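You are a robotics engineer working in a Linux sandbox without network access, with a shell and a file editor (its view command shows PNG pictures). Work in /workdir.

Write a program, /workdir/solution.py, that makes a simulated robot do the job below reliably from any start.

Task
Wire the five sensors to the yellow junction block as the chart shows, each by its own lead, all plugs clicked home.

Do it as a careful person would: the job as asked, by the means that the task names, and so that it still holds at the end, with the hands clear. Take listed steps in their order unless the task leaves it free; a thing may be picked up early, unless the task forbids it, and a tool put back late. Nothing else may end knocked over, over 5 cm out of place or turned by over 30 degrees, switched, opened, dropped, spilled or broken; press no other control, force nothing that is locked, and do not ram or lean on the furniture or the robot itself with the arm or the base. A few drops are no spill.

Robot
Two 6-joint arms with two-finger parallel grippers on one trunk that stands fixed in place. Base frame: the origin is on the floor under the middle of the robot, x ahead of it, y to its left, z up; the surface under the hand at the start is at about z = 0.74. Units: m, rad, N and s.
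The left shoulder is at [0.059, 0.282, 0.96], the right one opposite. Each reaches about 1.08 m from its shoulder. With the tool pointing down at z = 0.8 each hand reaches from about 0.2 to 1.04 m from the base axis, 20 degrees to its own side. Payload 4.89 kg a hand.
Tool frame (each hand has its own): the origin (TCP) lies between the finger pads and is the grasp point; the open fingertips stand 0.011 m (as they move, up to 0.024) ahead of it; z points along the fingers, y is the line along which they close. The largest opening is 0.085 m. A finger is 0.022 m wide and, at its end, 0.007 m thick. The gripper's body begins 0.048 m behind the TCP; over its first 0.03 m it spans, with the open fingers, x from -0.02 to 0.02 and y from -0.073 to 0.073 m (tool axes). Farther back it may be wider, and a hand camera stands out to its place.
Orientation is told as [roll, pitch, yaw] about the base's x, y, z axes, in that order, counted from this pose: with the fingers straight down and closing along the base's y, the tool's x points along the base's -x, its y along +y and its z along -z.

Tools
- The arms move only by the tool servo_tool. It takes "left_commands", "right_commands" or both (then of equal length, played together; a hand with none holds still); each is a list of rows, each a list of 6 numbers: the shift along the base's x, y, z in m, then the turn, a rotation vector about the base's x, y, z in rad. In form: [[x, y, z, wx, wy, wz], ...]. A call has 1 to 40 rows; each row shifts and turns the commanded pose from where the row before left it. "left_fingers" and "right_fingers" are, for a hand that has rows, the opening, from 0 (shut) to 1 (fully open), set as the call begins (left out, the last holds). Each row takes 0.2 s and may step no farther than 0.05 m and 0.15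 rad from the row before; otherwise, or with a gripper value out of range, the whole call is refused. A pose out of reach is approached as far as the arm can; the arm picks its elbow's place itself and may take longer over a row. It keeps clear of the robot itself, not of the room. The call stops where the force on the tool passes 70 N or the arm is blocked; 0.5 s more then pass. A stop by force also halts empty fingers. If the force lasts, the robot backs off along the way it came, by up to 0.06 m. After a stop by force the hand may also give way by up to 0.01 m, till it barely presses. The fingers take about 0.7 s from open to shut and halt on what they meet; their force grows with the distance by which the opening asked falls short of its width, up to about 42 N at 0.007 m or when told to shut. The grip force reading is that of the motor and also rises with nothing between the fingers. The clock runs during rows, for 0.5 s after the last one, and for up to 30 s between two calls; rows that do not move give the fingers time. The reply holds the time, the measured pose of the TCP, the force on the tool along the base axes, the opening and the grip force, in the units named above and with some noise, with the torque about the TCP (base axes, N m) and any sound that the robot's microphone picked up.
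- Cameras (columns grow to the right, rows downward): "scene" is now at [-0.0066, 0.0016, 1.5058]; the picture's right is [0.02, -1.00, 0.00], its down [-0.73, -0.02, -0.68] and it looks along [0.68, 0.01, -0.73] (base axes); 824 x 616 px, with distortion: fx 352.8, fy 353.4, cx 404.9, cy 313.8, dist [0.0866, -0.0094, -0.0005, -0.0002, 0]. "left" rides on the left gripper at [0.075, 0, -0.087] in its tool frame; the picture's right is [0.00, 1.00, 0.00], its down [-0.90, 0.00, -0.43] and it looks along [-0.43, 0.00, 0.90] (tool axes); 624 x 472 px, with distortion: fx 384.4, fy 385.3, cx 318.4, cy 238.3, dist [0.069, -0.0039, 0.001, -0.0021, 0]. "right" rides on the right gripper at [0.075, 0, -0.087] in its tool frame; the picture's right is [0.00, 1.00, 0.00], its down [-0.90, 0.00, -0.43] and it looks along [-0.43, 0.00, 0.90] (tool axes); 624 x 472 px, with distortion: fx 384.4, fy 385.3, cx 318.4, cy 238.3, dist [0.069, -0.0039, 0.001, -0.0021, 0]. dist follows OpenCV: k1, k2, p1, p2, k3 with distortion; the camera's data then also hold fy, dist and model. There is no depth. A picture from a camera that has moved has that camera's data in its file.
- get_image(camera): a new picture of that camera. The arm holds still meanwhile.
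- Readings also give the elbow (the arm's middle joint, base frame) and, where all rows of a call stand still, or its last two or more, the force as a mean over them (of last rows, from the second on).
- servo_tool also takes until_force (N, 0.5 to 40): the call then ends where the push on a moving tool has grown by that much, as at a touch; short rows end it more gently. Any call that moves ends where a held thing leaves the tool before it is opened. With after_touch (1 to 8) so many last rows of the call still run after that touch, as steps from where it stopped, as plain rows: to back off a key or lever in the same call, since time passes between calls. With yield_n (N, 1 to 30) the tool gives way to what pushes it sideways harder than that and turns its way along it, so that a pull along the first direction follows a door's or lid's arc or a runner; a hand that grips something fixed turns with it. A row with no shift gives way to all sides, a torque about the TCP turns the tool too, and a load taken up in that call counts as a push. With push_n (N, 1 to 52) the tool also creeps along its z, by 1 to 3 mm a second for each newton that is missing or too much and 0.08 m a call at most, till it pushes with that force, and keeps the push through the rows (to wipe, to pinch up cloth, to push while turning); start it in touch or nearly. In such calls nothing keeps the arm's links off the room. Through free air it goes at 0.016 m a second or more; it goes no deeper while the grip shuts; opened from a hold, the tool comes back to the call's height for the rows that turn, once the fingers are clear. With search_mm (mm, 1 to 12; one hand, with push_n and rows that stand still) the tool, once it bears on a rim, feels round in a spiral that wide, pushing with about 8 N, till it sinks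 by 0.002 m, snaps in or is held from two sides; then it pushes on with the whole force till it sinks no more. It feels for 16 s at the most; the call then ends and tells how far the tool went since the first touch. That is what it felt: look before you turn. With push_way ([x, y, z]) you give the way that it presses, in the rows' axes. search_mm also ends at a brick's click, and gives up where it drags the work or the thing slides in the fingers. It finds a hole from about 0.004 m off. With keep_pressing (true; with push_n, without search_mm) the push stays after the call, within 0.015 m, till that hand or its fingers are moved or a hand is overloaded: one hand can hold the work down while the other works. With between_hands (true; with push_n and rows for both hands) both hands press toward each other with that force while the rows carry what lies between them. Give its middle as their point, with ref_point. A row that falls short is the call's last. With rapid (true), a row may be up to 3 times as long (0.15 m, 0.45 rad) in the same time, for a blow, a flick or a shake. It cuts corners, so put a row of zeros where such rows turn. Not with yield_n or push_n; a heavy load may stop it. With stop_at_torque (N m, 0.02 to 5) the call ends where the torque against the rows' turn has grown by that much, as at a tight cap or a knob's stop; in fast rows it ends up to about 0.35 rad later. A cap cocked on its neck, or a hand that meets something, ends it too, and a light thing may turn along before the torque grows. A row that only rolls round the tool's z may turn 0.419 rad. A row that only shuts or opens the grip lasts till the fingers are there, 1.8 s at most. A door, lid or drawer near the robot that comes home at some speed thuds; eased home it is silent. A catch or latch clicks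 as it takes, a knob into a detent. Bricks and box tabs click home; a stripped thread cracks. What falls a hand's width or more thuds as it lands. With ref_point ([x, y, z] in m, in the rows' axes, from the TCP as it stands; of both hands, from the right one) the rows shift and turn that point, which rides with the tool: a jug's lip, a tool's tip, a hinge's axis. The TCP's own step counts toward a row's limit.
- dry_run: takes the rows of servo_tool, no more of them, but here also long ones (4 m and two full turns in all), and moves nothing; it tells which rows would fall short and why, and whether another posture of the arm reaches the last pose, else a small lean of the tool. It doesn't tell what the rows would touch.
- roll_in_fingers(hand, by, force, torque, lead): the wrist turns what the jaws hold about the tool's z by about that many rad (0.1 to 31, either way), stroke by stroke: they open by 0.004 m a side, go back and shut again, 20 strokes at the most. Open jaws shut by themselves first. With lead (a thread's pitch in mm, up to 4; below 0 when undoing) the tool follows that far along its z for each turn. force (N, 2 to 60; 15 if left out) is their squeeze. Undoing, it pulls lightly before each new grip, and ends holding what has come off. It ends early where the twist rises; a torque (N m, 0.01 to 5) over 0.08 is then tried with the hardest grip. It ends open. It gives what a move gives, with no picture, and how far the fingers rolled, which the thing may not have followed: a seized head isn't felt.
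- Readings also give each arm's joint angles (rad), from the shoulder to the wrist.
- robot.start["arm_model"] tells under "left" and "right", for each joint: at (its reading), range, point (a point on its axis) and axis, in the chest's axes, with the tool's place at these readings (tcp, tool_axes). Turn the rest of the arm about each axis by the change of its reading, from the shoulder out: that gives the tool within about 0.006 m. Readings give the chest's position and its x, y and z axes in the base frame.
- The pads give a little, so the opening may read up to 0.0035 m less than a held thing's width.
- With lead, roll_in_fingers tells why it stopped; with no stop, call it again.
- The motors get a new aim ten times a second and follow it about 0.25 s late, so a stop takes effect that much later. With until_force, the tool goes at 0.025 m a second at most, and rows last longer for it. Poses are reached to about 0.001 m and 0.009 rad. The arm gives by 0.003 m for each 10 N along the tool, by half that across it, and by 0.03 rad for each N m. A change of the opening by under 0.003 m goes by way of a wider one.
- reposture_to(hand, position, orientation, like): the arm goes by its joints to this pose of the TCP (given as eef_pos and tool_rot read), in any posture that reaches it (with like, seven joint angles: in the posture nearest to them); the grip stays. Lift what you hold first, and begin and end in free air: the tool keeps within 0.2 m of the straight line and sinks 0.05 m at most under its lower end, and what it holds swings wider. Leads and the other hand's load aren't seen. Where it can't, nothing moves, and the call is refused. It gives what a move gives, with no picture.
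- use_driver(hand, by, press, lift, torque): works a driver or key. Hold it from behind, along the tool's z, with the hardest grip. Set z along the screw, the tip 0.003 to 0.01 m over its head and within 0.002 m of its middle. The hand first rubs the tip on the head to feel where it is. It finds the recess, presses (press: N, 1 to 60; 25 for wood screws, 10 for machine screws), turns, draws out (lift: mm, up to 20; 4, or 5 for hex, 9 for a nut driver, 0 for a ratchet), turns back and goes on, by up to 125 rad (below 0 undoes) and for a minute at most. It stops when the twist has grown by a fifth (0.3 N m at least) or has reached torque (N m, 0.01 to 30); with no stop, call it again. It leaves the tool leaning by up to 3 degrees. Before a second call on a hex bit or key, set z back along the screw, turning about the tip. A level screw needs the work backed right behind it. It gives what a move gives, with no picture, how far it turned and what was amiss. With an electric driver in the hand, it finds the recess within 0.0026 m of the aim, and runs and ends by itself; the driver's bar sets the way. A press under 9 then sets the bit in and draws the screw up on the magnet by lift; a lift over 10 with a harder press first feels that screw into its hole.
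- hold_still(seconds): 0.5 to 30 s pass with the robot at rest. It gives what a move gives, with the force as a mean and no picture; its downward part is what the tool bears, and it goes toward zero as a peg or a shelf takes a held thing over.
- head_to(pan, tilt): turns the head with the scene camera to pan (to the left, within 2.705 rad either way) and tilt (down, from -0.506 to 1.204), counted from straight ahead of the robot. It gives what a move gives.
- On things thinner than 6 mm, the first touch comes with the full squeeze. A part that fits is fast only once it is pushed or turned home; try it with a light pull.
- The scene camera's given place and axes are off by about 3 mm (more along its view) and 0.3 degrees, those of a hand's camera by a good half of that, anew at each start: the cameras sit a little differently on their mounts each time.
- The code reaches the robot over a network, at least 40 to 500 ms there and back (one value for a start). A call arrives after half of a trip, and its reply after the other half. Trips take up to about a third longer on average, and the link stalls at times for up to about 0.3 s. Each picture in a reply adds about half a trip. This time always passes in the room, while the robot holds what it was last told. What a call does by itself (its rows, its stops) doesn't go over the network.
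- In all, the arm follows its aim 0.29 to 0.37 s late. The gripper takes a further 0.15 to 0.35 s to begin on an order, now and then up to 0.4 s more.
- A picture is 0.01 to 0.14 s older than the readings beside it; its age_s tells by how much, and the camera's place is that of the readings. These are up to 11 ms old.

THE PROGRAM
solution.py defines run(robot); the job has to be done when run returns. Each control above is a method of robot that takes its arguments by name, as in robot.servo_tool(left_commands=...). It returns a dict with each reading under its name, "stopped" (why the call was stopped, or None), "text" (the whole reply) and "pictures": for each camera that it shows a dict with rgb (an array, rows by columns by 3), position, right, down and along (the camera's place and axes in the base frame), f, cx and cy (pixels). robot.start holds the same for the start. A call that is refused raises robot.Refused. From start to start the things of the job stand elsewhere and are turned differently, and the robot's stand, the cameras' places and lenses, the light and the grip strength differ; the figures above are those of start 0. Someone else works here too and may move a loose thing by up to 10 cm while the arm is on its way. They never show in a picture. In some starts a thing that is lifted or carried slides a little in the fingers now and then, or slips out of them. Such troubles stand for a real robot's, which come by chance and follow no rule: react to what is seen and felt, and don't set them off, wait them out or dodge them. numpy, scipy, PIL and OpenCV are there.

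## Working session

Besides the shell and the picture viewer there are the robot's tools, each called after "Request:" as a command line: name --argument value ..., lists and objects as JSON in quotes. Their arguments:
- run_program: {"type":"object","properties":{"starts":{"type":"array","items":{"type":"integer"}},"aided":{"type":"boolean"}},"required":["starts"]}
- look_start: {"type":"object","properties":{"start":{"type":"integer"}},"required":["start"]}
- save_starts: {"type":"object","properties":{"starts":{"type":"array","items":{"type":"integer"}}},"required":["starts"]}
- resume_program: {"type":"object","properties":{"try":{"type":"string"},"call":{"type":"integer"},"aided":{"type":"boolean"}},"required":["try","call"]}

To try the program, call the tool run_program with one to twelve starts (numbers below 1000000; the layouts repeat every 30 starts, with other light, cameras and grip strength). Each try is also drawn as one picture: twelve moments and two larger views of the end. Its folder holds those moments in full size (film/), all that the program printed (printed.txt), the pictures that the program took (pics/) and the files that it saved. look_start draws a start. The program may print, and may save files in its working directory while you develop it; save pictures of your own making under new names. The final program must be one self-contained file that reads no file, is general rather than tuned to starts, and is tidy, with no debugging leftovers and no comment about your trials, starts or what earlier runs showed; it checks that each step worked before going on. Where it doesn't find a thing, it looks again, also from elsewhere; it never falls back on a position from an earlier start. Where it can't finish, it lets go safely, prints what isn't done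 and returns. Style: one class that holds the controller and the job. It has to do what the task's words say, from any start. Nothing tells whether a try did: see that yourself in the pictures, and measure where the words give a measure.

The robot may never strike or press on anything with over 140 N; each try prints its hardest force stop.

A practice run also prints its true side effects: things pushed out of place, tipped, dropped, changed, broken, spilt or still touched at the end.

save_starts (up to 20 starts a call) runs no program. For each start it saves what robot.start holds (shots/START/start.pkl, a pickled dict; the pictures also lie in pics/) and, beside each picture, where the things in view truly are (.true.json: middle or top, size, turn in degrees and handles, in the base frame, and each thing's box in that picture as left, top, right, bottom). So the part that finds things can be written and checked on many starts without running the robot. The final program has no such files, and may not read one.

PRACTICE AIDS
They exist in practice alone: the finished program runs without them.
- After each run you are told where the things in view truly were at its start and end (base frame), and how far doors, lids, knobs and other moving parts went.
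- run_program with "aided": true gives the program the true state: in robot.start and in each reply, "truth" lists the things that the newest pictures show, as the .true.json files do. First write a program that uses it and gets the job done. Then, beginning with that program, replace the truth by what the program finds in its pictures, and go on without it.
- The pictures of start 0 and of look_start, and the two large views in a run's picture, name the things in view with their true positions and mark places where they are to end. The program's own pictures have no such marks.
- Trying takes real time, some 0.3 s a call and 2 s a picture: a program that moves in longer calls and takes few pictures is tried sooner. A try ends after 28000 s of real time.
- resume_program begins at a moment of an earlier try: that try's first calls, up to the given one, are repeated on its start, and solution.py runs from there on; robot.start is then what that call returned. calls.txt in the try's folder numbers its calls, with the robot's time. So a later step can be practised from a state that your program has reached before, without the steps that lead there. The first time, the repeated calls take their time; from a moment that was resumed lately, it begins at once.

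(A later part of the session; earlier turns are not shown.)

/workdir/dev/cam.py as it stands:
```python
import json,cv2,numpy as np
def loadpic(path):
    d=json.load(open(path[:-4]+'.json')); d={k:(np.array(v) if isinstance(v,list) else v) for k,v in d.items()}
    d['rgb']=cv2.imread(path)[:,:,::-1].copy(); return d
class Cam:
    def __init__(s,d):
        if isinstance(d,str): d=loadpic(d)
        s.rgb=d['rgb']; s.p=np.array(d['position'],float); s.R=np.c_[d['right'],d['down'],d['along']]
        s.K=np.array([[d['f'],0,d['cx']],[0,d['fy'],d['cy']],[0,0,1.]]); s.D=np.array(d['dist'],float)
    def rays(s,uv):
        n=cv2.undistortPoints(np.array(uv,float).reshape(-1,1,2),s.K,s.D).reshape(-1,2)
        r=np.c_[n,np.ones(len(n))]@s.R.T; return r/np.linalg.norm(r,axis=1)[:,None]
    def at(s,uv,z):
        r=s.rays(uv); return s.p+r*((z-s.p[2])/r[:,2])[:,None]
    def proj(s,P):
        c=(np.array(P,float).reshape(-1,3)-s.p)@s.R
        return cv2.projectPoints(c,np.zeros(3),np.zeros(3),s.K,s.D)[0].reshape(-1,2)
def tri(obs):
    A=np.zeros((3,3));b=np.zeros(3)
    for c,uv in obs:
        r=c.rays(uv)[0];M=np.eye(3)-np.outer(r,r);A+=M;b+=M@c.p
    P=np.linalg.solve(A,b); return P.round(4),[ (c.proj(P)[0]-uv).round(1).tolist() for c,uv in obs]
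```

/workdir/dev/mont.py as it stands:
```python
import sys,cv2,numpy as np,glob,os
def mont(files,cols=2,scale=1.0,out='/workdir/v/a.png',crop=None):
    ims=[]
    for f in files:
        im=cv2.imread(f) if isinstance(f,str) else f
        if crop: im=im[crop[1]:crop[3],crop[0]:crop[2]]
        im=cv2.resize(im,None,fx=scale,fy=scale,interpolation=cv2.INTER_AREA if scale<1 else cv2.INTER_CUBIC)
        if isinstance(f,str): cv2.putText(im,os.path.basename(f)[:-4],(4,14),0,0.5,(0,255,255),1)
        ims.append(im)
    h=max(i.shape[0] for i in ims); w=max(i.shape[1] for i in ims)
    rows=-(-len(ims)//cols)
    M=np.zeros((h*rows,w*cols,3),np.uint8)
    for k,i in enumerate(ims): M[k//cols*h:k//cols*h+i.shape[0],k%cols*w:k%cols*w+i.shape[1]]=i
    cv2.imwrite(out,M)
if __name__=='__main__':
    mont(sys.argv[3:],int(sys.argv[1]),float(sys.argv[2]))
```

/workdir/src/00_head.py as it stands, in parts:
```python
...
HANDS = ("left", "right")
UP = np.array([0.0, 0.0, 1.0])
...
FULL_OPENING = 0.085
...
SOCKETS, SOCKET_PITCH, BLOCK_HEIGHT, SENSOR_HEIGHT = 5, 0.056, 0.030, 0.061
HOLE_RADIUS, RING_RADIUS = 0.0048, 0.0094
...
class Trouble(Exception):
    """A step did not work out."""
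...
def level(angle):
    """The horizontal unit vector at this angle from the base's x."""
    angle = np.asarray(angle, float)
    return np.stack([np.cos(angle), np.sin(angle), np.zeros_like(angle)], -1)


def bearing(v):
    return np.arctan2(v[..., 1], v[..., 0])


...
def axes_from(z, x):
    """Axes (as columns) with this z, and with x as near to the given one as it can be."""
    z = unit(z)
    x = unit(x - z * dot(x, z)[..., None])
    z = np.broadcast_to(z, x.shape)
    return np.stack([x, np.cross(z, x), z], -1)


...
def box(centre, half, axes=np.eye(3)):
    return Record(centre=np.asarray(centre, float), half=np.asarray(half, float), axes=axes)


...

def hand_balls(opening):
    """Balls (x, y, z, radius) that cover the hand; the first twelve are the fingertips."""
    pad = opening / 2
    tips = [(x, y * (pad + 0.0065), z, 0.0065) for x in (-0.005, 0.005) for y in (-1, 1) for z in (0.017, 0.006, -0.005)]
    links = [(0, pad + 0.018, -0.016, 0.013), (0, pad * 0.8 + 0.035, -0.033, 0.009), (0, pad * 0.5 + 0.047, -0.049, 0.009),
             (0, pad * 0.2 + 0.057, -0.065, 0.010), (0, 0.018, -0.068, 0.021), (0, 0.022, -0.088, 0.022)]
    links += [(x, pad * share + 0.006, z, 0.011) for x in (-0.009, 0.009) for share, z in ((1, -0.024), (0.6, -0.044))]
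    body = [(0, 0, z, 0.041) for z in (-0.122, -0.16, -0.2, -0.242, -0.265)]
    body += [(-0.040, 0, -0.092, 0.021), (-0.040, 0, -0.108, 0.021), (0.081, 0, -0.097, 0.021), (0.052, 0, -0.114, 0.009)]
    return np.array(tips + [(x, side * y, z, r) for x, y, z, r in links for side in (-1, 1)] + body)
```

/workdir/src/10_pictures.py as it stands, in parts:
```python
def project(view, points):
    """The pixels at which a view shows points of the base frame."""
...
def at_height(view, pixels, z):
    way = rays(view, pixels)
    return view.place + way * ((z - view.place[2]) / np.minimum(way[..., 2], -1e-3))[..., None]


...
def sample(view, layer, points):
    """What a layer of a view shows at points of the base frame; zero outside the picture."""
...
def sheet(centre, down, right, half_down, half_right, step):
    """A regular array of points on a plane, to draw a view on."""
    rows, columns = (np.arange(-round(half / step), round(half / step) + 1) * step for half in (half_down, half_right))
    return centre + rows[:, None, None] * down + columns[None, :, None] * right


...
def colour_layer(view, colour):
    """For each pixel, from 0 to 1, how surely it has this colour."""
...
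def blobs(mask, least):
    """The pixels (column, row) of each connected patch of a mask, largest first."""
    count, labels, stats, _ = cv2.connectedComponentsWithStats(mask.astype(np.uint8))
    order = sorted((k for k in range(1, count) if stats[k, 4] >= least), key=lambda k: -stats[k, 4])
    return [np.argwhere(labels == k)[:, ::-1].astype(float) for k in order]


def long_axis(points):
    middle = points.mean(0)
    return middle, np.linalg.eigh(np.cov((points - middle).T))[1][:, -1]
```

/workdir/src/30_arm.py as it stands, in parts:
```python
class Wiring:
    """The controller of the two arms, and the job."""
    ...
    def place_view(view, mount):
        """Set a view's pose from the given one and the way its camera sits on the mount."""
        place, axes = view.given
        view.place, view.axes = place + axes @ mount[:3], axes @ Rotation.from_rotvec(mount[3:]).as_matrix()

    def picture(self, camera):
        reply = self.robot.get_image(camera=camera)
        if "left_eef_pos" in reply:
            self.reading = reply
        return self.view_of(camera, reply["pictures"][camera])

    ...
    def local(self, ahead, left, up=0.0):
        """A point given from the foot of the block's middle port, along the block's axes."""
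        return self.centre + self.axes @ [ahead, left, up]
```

```bash
ls /workdir/runs
```

```text
003_start0
004_start0
005_start0
006_start0
007_start0
008_start0
009_start13
009_start18
009_start24
009_start5
```

```bash
cd /workdir/dev; python3 - <<'EOF'
import pickle,numpy as np
from mont import mont
V,c,a,_=pickle.load(open('../runs/009_start5/views.pkl','rb'))
ims=[]
for v in V[1:]:
    im=v.rgb[:,:,::-1].copy().astype(float); im[...,2]=np.where(v.clear<0.5,im[...,2]*0.5+90,im[...,2]); ims.append(im.astype(np.uint8))
mont(ims,4,0.6)
EOF
```

```text
(no output)
```

View /workdir/v/a.png

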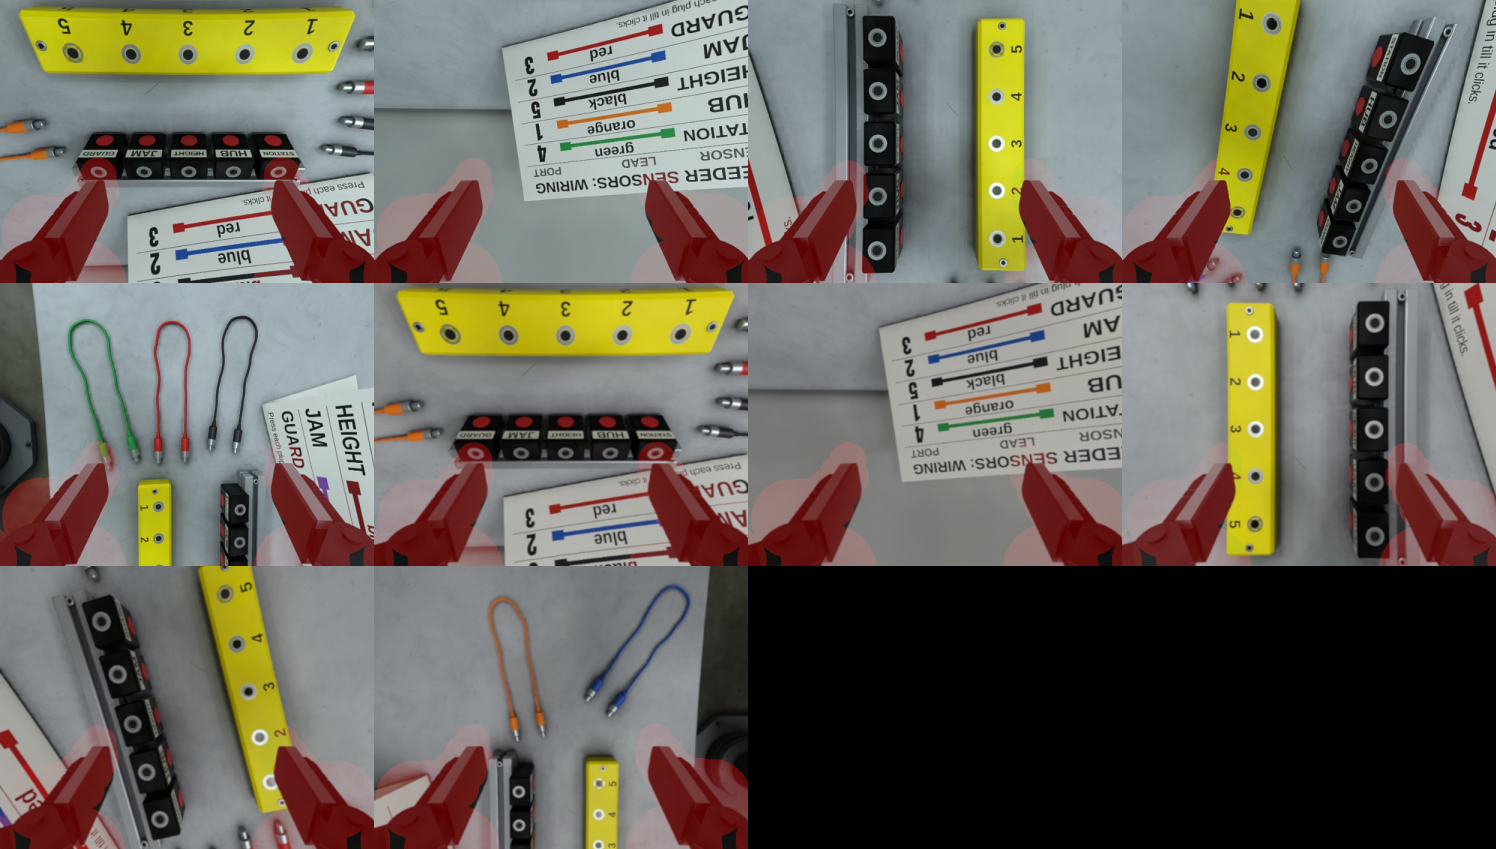

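```bash
cd /workdir/src; python3 - <<'EOF'
s=open('00_head.py').read()
old=s[s.index('def hand_balls'):]
new='''def hand_balls(opening):
    """Balls (x, y, z, radius) that cover the hand; the first twelve are the fingertips."""
    pad, back = opening / 2, 0.0125 * (opening / FULL_OPENING) ** 2.5
    tips = [(x, y * (pad + 0.0065), z - back, 0.0065) for x in (-0.005, 0.005) for y in (-1, 1) for z in (0.017, 0.006, -0.005)]
    links = [(0, pad + 0.018, -0.016 - back, 0.013), (0, pad * 0.8 + 0.035, -0.033 - back, 0.009),
             (0, pad * 0.5 + 0.047, -0.049 - back, 0.009), (0, pad * 0.2 + 0.057, -0.065 - back, 0.010),
             (0, 0.018, -0.068, 0.021), (0, 0.022, -0.088, 0.022)]
    links += [(x, pad * share + 0.006, z - back, 0.011) for x in (-0.009, 0.009) for share, z in ((1, -0.024), (0.7, -0.044))]
    body = [(0, 0, z, 0.041) for z in (-0.122, -0.16, -0.2, -0.242, -0.265)]
    body += [(-0.040, 0, -0.092, 0.021), (-0.040, 0, -0.108, 0.021), (0.081, 0, -0.097, 0.021), (0.052, 0, -0.114, 0.009)]
    return np.array(tips + [(x, side * y, z, r) for x, y, z, r in links for side in (-1, 1)] + body)


'''
open('00_head.py','w').write(s.replace(old,new))
EOF
cat > 15_rings.py <<'EOF'
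def ring_scores(view, points, step):
    """How well each point of a sheet matches the middle of a socket's light ring."""
    count = round(0.0125 / step)
    radius = step * np.hypot(*np.mgrid[-count:count + 1, -count:count + 1])
    pattern = np.clip((RING_RADIUS - radius) / 0.0006 + 0.5, 0, 1) - 0.6 * np.clip((HOLE_RADIUS - radius) / 0.0006 + 0.5, 0, 1)
    drawn = np.minimum(sample(view, np.ascontiguousarray(view.image[..., 2]), points), 1.0)
    drawn = cv2.copyMakeBorder(drawn, count, count, count, count, cv2.BORDER_REPLICATE)
    scores = cv2.matchTemplate(drawn, pattern.astype(np.float32), cv2.TM_CCOEFF_NORMED)
    contrast = cv2.matchTemplate(drawn, (pattern - pattern.mean()).astype(np.float32), cv2.TM_CCORR) / pattern.var() / pattern.size
    return scores * np.clip(contrast / 0.15, 0, 1)


def find_row(views, centre, axes, reach):
    """The middle and the bearing of the row of sockets near a point, and how well it matches."""
    step = 0.001
    points = sheet(centre, axes[:, 0], axes[:, 1], reach, reach + 2.5 * SOCKET_PITCH, step)
    scores = np.mean([cv2.dilate(np.maximum(ring_scores(v, points, step), 0), np.ones((5, 5))) for v in views], 0)
    scores = cv2.GaussianBlur(scores, (0, 0), 1.5)
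    best = (0.0, centre, 0.0)
    for turn in np.radians(np.arange(-15, 15.1, 0.5)):
        pitch = SOCKET_PITCH / step * np.array([-np.sin(turn), np.cos(turn)])
        total = sum(np.roll(scores, np.round(k * pitch).astype(int), (0, 1)) for k in range(-2, 3)) / SOCKETS
        peak = np.unravel_index(np.argmax(total), total.shape)
        if total[peak] > best[0]:
            best = (total[peak], points[peak], bearing(axes[:, 0]) + turn)
    return best


def ring_pixel(view, near, reach=0.005):
    """The pixel of the middle of the ring that lies near a point, or None."""
    step = 0.0002
    points = sheet(near, level(0), level(np.pi / 2), reach + 0.013, reach + 0.013, step)
    inner = slice(round(0.013 / step), -round(0.013 / step))
    scores = ring_scores(view, points, step)[inner, inner]
    weights = np.maximum(scores - 0.97 * scores.max(), 0)
    rim = near + RING_RADIUS * level(np.arange(8) * np.pi / 4)
    if scores.max() < 0.6 or sample(view, view.clear, rim).min() < 0.5:
        return None
    return project(view, np.tensordot(weights, points[inner, inner]) / weights.sum())


def row_of_sockets(middle, turn):
    """The sockets of a row, from the robot's left to its right."""
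    return middle + np.outer(np.arange(2, -3, -1) * SOCKET_PITCH, level(turn + np.pi / 2))


EOF
cat > 40_survey.py <<'EOF'
    # ---------------------------------------------------------------- the block, the sensors and the chart

    def find_block(self):
        """Find the yellow block roughly, with the head camera."""
        for pan in (None, 0.0, 0.45, -0.45):
            if pan is not None:
                self.reading = self.robot.head_to(pan=pan, tilt=0.83)
            view = self.picture("scene")
            for pixels in blobs(colour_layer(view, "yellow") > 0.5, 150):
                points = at_height(view, pixels, self.table + 0.7 * BLOCK_HEIGHT)
                middle, way = long_axis(points)
                if 0.24 < np.ptp(points @ way) < 0.36 and np.linalg.norm(middle[:2]) < 1.1:
                    self.axes = axes_from(UP, np.cross(way * np.sign(way[1]), UP))
                    self.centre = np.r_[middle[:2], self.table] + 0.008 * self.axes[:, 0]
                    self.solids = [box(self.local(0.08, 0, 0.03), [0.13, 0.2, 0.04], self.axes)]
                    return view
        raise Trouble("the yellow block is not to be seen")

    def measure_sockets(self, views):
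        """Fit the two rows of sockets and the seats of both hand cameras to the rings in these views."""
        rows = []
        for guess, reach in ((self.local(0, 0, BLOCK_HEIGHT), 0.05), (self.local(0.15, 0, SENSOR_HEIGHT), 0.08)):
            score, middle, turn = find_row(views, guess, self.axes, reach)
            if score < 0.45:
                raise Trouble("the sockets are not to be seen")
            rows.append(np.r_[middle, turn])
        first = np.r_[rows[0], rows[1], np.zeros(12)]
        spread = np.r_[[1, 1, 0.004, 1] * 2, ([0.0015] * 3 + [0.004] * 3) * 2]

        def unpack(values):
            self.mount = dict(zip(HANDS, values[8:].reshape(2, 6)))
            for view in views:
                self.place_view(view, self.mount[view.camera])
            return np.concatenate([row_of_sockets(row[:3], row[3]) for row in values[:8].reshape(2, 4)])

        def misfit(values):
            sockets = unpack(values)
            errors = [(project(view, sockets[k]) - pixel) / 0.25 for view, k, pixel in seen]
            return np.r_[np.ravel(errors), (values - first) / spread, (values[6] - values[2] - SENSOR_HEIGHT + BLOCK_HEIGHT) / 0.001]

        values = first
        for reach in (0.006, 0.003):
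            seen = [(view, k, ring_pixel(view, socket, reach)) for k, socket in enumerate(unpack(values)) for view in views]
            seen = [sighting for sighting in seen if sighting[2] is not None]
            if len(seen) < 5 * len(views):
                raise Trouble("too few sockets are to be seen")
            values = least_squares(misfit, values, x_scale=1e-3, loss="soft_l1").x
        error = np.median(np.abs(misfit(values)[:2 * len(seen)]))
        log("sockets", values[:8].round(4), (values[8:] * 1000).round(1), len(seen), error)
        if error > 3:
            raise Trouble("the views of the sockets do not agree")
        self.sockets = dict(zip(itertools.product(("port", "sensor"), range(SOCKETS)), unpack(values)))
        self.table = values[2] - BLOCK_HEIGHT
        self.centre, self.axes = np.r_[values[:2], self.table], axes_from(UP, level(values[3]))
        foot, axes = np.r_[values[4:6], self.table], axes_from(UP, level(values[7]))
        self.solids = [box(self.local(-0.006, 0, BLOCK_HEIGHT / 2), [0.026, 0.147, BLOCK_HEIGHT / 2], self.axes),
                       box(foot + UP * SENSOR_HEIGHT / 2, [0.018, 0.138, SENSOR_HEIGHT / 2], axes),
                       box(foot + axes @ [0.036, 0, 0.015], [0.018, 0.152, 0.015], axes)]

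EOF
cd ../dev; cat > load.py <<'EOF'
import glob,pickle,json,sys,time,numpy as np
def log(*a): print(*a)
src=''.join(open(f).read() for f in sorted(glob.glob('/workdir/src/*.py')))
exec(compile(src,'sol','exec'),globals())
class Fake:
    def __init__(s,n): s.start=pickle.load(open(f'/workdir/shots/{n}/start.pkl','rb'))
from mont import mont
from cam import loadpic
np.set_printoptions(suppress=True,linewidth=200)
EOF
cat > t1.py <<'EOF'
from load import *
for s in (5,18,13,24):
    V,c,a,_=pickle.load(open(f'../runs/009_start{s}/views.pkl','rb'))
    w=Wiring(Fake(s)); w.centre,w.axes=c,a
    t=time.time(); w.measure_sockets([V[k] for k in (1,3,4,6,8,9)]); print(time.time()-t)
v=V[3]
im=sample(v,v.image,sheet(w.local(0.08,0,0.03),w.axes[:,0],w.axes[:,1],0.125,0.17,0.0005))
v=V[1]
im2=sample(v,v.image,sheet(w.sockets['sensor',2]+[-0.017,0,-0.03],-UP,-w.axes[:,1],0.04,0.17,0.0005))
for i in (im,im2):
    for x in range(0,681,40): i[:8,x]=(1,0,0); 
    for x in range(10,i.shape[0],40): i[x,:8]=(1,0,0); 
cv2.imwrite('../v/a.png',np.clip(np.vstack([im,im2])*140,0,255).astype(np.uint8)[:,:,::-1])
EOF
python3 t1.py
```

```text
sockets [ 0.7658 -0.0996  0.7726 -0.0028  0.8998 -0.0999  0.803  -0.0019] [ 1.1 -0.7  0.3  5.1 -0.8 -1.5 -1.1 -1.  -0.4 -1.3 -0.2 -0.3] 52 1.0839400894341225
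3.563640832901001
sockets [ 0.5665 -0.0497  0.7724  0.0016  0.7003 -0.0495  0.8024  0.0018] [-0.7  0.1  2.7  1.5  2.  -1.2 -0.8 -0.8 -2.2  1.1 -0.8  1.9] 51 1.0616350347934826
3.004162311553955
sockets [ 0.7658  0.0501  0.7723 -0.0027  0.8998  0.0497  0.802  -0.0022] [-1.2  1.4 -2.2  0.8 -0.2  1.1  1.8  1.   1.1  0.2 -2.4  6.6] 53 1.1287984175082784
3.005960464477539
sockets [0.6159 0.0999 0.7729 0.0008 0.7499 0.1    0.8031 0.0015] [-1.1  0.8  2.3 -0.7 -0.5 -0.  -2.2 -0.6 -1.5 -4.4  1.1 -2.5] 51 0.8518653182459843
3.02301287651062
```

View /workdir/v/a.png

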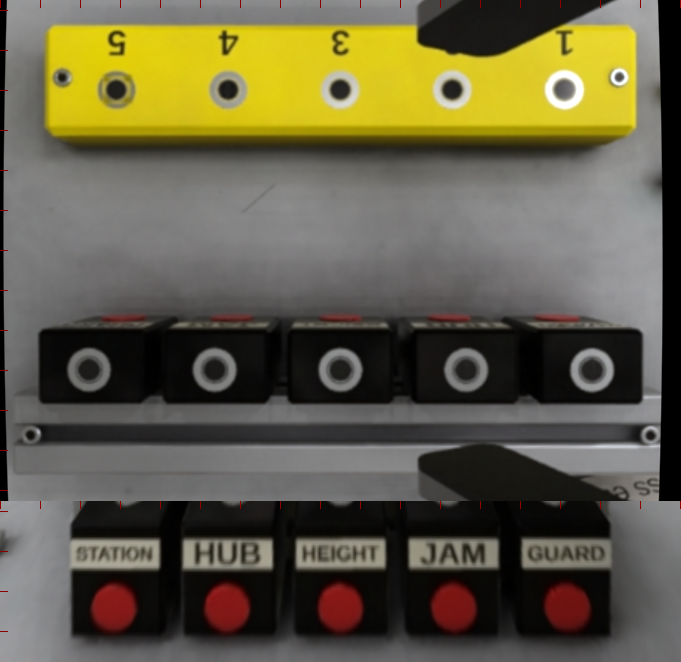

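```bash
cd /workdir; ls; ls src dev runs; cat src/00_head.py src/10_pictures.py src/15_rings.py
```

```text
dev
pics
runs
shots
solution.py
src
start0
v
dev:
base.py
cam.py
col.py
load.py
mont.py
o.py
stats.py
t1.py
t_survey.py

runs:
003_start0
004_start0
005_start0
006_start0
007_start0
008_start0
009_start13
009_start18
009_start24
009_start5

src:
00_head.py
10_pictures.py
15_rings.py
30_arm.py
40_survey.py
"""Wire five sensors to the yellow junction block as the chart shows.

A plug lies flat and a socket faces up, so each plug is gripped at a slant and tipped
upright in the air. The first plug of a lead goes into its sensor, and on the way there
the other plug is laid down on a free spot, from where it is taken to its port.
"""
import itertools
from types import SimpleNamespace as Record

import cv2
import numpy as np
from scipy import ndimage
from scipy.optimize import least_squares, linear_sum_assignment
from scipy.spatial import cKDTree
from scipy.spatial.transform import Rotation

HANDS = ("left", "right")
UP = np.array([0.0, 0.0, 1.0])
HAND_DOWN = np.diag([-1.0, 1.0, -1.0])

# The hand, in its tool frame.
FULL_OPENING = 0.085
PAD_CORNER = np.array([-0.011, 0.0, 0.0235])
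CAMERA_PLACE = np.array([0.075, 0.0, -0.0877])
CAMERA_AXES = np.array([[0.0, 1.0, 0.0], [-0.903, 0.0, -0.43], [-0.43, 0.0, 0.903]]).T

# A plug, along its axis from the seam between the coloured body and the metal collar.
PLUG_RADIUS, NOSE_RADIUS, CABLE_RADIUS = 0.0075, 0.0045, 0.0022
TIP, SHOULDER, BODY_END, SLEEVE_END = 0.0225, 0.012, -0.025, -0.0345

# The block and the sensors.
SOCKETS, SOCKET_PITCH, BLOCK_HEIGHT, SENSOR_HEIGHT = 5, 0.056, 0.030, 0.061
HOLE_RADIUS, RING_RADIUS = 0.0048, 0.0094

HUES = {"red": 1.5, "orange": 23.5, "yellow": 54.5, "green": 133.0, "blue": 220.0}
LEADS = ("green", "orange", "black", "blue", "red")


class Trouble(Exception):
    """A step did not work out."""


def unit(v):
    v = np.asarray(v, float)
    return v / np.maximum(np.linalg.norm(v, axis=-1, keepdims=True), 1e-12)


def dot(a, b):
    return np.sum(a * b, axis=-1)


def level(angle):
    """The horizontal unit vector at this angle from the base's x."""
    angle = np.asarray(angle, float)
    return np.stack([np.cos(angle), np.sin(angle), np.zeros_like(angle)], -1)


def bearing(v):
    return np.arctan2(v[..., 1], v[..., 0])


def wrapped(angle):
    return (angle + np.pi) % (2 * np.pi) - np.pi


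def axes_from(z, x):
    """Axes (as columns) with this z, and with x as near to the given one as it can be."""
    z = unit(z)
    x = unit(x - z * dot(x, z)[..., None])
    z = np.broadcast_to(z, x.shape)
    return np.stack([x, np.cross(z, x), z], -1)


def turn_between(first, second):
    return Rotation.from_matrix(second @ first.T).as_rotvec()


def grid(*values):
    """All combinations of the values, as one flat array for each."""
    return [g.ravel() for g in np.meshgrid(*values, indexing="ij")]


def box(centre, half, axes=np.eye(3)):
    return Record(centre=np.asarray(centre, float), half=np.asarray(half, float), axes=axes)


def distance_to_box(points, solid):
    beyond = np.abs((points - solid.centre) @ solid.axes) - solid.half
    return np.linalg.norm(np.maximum(beyond, 0), axis=-1) + np.minimum(beyond.max(-1), 0)


def hand_balls(opening):
    """Balls (x, y, z, radius) that cover the hand; the first twelve are the fingertips."""
    pad, back = opening / 2, 0.0125 * (opening / FULL_OPENING) ** 2.5
    tips = [(x, y * (pad + 0.0065), z - back, 0.0065) for x in (-0.005, 0.005) for y in (-1, 1) for z in (0.017, 0.006, -0.005)]
    links = [(0, pad + 0.018, -0.016 - back, 0.013), (0, pad * 0.8 + 0.035, -0.033 - back, 0.009),
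             (0, pad * 0.5 + 0.047, -0.049 - back, 0.009), (0, pad * 0.2 + 0.057, -0.065 - back, 0.010),
             (0, 0.018, -0.068, 0.021), (0, 0.022, -0.088, 0.022)]
    links += [(x, pad * share + 0.006, z - back, 0.011) for x in (-0.009, 0.009) for share, z in ((1, -0.024), (0.7, -0.044))]
    body = [(0, 0, z, 0.041) for z in (-0.122, -0.16, -0.2, -0.242, -0.265)]
    body += [(-0.040, 0, -0.092, 0.021), (-0.040, 0, -0.108, 0.021), (0.081, 0, -0.097, 0.021), (0.052, 0, -0.114, 0.009)]
    return np.array(tips + [(x, side * y, z, r) for x, y, z, r in links for side in (-1, 1)] + body)


def project(view, points):
    """The pixels at which a view shows points of the base frame."""
    local = (np.asarray(points, float) - view.place) @ view.axes
    depth = np.maximum(local[..., 2], 1e-3)
    x, y = np.clip(local[..., 0] / depth, -2, 2), np.clip(local[..., 1] / depth, -2, 2)
    k1, k2, p1, p2, k3 = view.dist
    r2 = np.minimum(x * x + y * y, 3.0)
    gain = 1 + r2 * (k1 + r2 * (k2 + r2 * k3))
    u = x * gain + 2 * p1 * x * y + p2 * (r2 + 2 * x * x)
    v = y * gain + p1 * (r2 + 2 * y * y) + 2 * p2 * x * y
    return np.stack([u, v], -1) * view.lens[[0, 1], [0, 1]] + view.lens[:2, 2]


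def rays(view, pixels):
    pixels = np.asarray(pixels, float)
    flat = cv2.undistortPoints(pixels.reshape(-1, 1, 2), view.lens, view.dist).reshape(-1, 2)
    return unit(np.c_[flat, np.ones(len(flat))] @ view.axes.T).reshape(pixels.shape[:-1] + (3,))


def at_height(view, pixels, z):
    way = rays(view, pixels)
    return view.place + way * ((z - view.place[2]) / np.minimum(way[..., 2], -1e-3))[..., None]


def meeting_point(sightings):
    """The point nearest to the rays of (view, pixel) pairs."""
    across = [np.eye(3) - np.outer(way, way) for way in (rays(view, pixel) for view, pixel in sightings)]
    return np.linalg.solve(sum(across), sum(a @ view.place for a, (view, _) in zip(across, sightings)))


def sample(view, layer, points):
    """What a layer of a view shows at points of the base frame; zero outside the picture."""
    pixels = project(view, points).astype(np.float32)
    flat = np.zeros((-(-pixels[..., 0].size // 1024) * 1024, 2), np.float32)
    flat[:pixels[..., 0].size] = pixels.reshape(-1, 2)
    values = cv2.remap(layer, flat.reshape(-1, 1024, 2), None, cv2.INTER_LINEAR)
    return values.reshape((len(flat),) + layer.shape[2:])[:pixels[..., 0].size].reshape(pixels.shape[:-1] + layer.shape[2:])


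def sheet(centre, down, right, half_down, half_right, step):
    """A regular array of points on a plane, to draw a view on."""
    rows, columns = (np.arange(-round(half / step), round(half / step) + 1) * step for half in (half_down, half_right))
    return centre + rows[:, None, None] * down + columns[None, :, None] * right


def balanced(rgb, white=None):
    """The picture scaled so that its grey surfaces are (1, 1, 1), and that scale."""
    image = cv2.GaussianBlur(rgb.astype(np.float32), (0, 0), 0.6)
    if white is None:
        some = image[::3, ::3].reshape(-1, 3)
        top = some.max(1)
        plain = top - some.min(1) < 0.27 * top
        white = np.median(some[plain & (top > 0.55 * np.percentile(top[plain], 90))], 0)
    return image / white, white


def colour_layer(view, colour):
    """For each pixel, from 0 to 1, how surely it has this colour."""
    if colour not in view.layers:
        hue, saturation, value = cv2.split(cv2.cvtColor(view.image, cv2.COLOR_RGB2HSV))
        if colour == "black":
            share = np.clip((0.62 - value) / 0.24, 0, 1) * np.clip((0.16 - saturation * value) / 0.06, 0, 1)
        else:
            width = 14 if colour in ("red", "orange", "yellow") else 36
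            near = np.clip((width - np.abs((hue - HUES[colour] + 180) % 360 - 180)) / (0.4 * width), 0, 1)
            share = near * np.clip((saturation - 0.2) / 0.32, 0, 1) * np.clip((saturation * value - 0.05) / 0.06, 0, 1)
        view.layers[colour] = (share * view.clear).astype(np.float32)
    return view.layers[colour]


def blobs(mask, least):
    """The pixels (column, row) of each connected patch of a mask, largest first."""
    count, labels, stats, _ = cv2.connectedComponentsWithStats(mask.astype(np.uint8))
    order = sorted((k for k in range(1, count) if stats[k, 4] >= least), key=lambda k: -stats[k, 4])
    return [np.argwhere(labels == k)[:, ::-1].astype(float) for k in order]


def long_axis(points):
    middle = points.mean(0)
    return middle, np.linalg.eigh(np.cov((points - middle).T))[1][:, -1]


def ring_scores(view, points, step):
    """How well each point of a sheet matches the middle of a socket's light ring."""
    count = round(0.0125 / step)
    radius = step * np.hypot(*np.mgrid[-count:count + 1, -count:count + 1])
    pattern = np.clip((RING_RADIUS - radius) / 0.0006 + 0.5, 0, 1) - 0.6 * np.clip((HOLE_RADIUS - radius) / 0.0006 + 0.5, 0, 1)
    drawn = np.minimum(sample(view, np.ascontiguousarray(view.image[..., 2]), points), 1.0)
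    drawn = cv2.copyMakeBorder(drawn, count, count, count, count, cv2.BORDER_REPLICATE)
    scores = cv2.matchTemplate(drawn, pattern.astype(np.float32), cv2.TM_CCOEFF_NORMED)
    contrast = cv2.matchTemplate(drawn, (pattern - pattern.mean()).astype(np.float32), cv2.TM_CCORR) / pattern.var() / pattern.size
    return scores * np.clip(contrast / 0.15, 0, 1)


def find_row(views, centre, axes, reach):
    """The middle and the bearing of the row of sockets near a point, and how well it matches."""
    step = 0.001
    points = sheet(centre, axes[:, 0], axes[:, 1], reach, reach + 2.5 * SOCKET_PITCH, step)
    scores = np.mean([cv2.dilate(np.maximum(ring_scores(v, points, step), 0), np.ones((5, 5))) for v in views], 0)
    scores = cv2.GaussianBlur(scores, (0, 0), 1.5)
    best = (0.0, centre, 0.0)
    for turn in np.radians(np.arange(-15, 15.1, 0.5)):
        pitch = SOCKET_PITCH / step * np.array([-np.sin(turn), np.cos(turn)])
        total = sum(np.roll(scores, np.round(k * pitch).astype(int), (0, 1)) for k in range(-2, 3)) / SOCKETS
        peak = np.unravel_index(np.argmax(total), total.shape)
        if total[peak] > best[0]:
            best = (total[peak], points[peak], bearing(axes[:, 0]) + turn)
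    return best


def ring_pixel(view, near, reach=0.005):
    """The pixel of the middle of the ring that lies near a point, or None."""
    step = 0.0002
    points = sheet(near, level(0), level(np.pi / 2), reach + 0.013, reach + 0.013, step)
    inner = slice(round(0.013 / step), -round(0.013 / step))
    scores = ring_scores(view, points, step)[inner, inner]
    weights = np.maximum(scores - 0.97 * scores.max(), 0)
    rim = near + RING_RADIUS * level(np.arange(8) * np.pi / 4)
    if scores.max() < 0.6 or sample(view, view.clear, rim).min() < 0.5:
        return None
    return project(view, np.tensordot(weights, points[inner, inner]) / weights.sum())


def row_of_sockets(middle, turn):
    """The sockets of a row, from the robot's left to its right."""
    return middle + np.outer(np.arange(2, -3, -1) * SOCKET_PITCH, level(turn + np.pi / 2))
```

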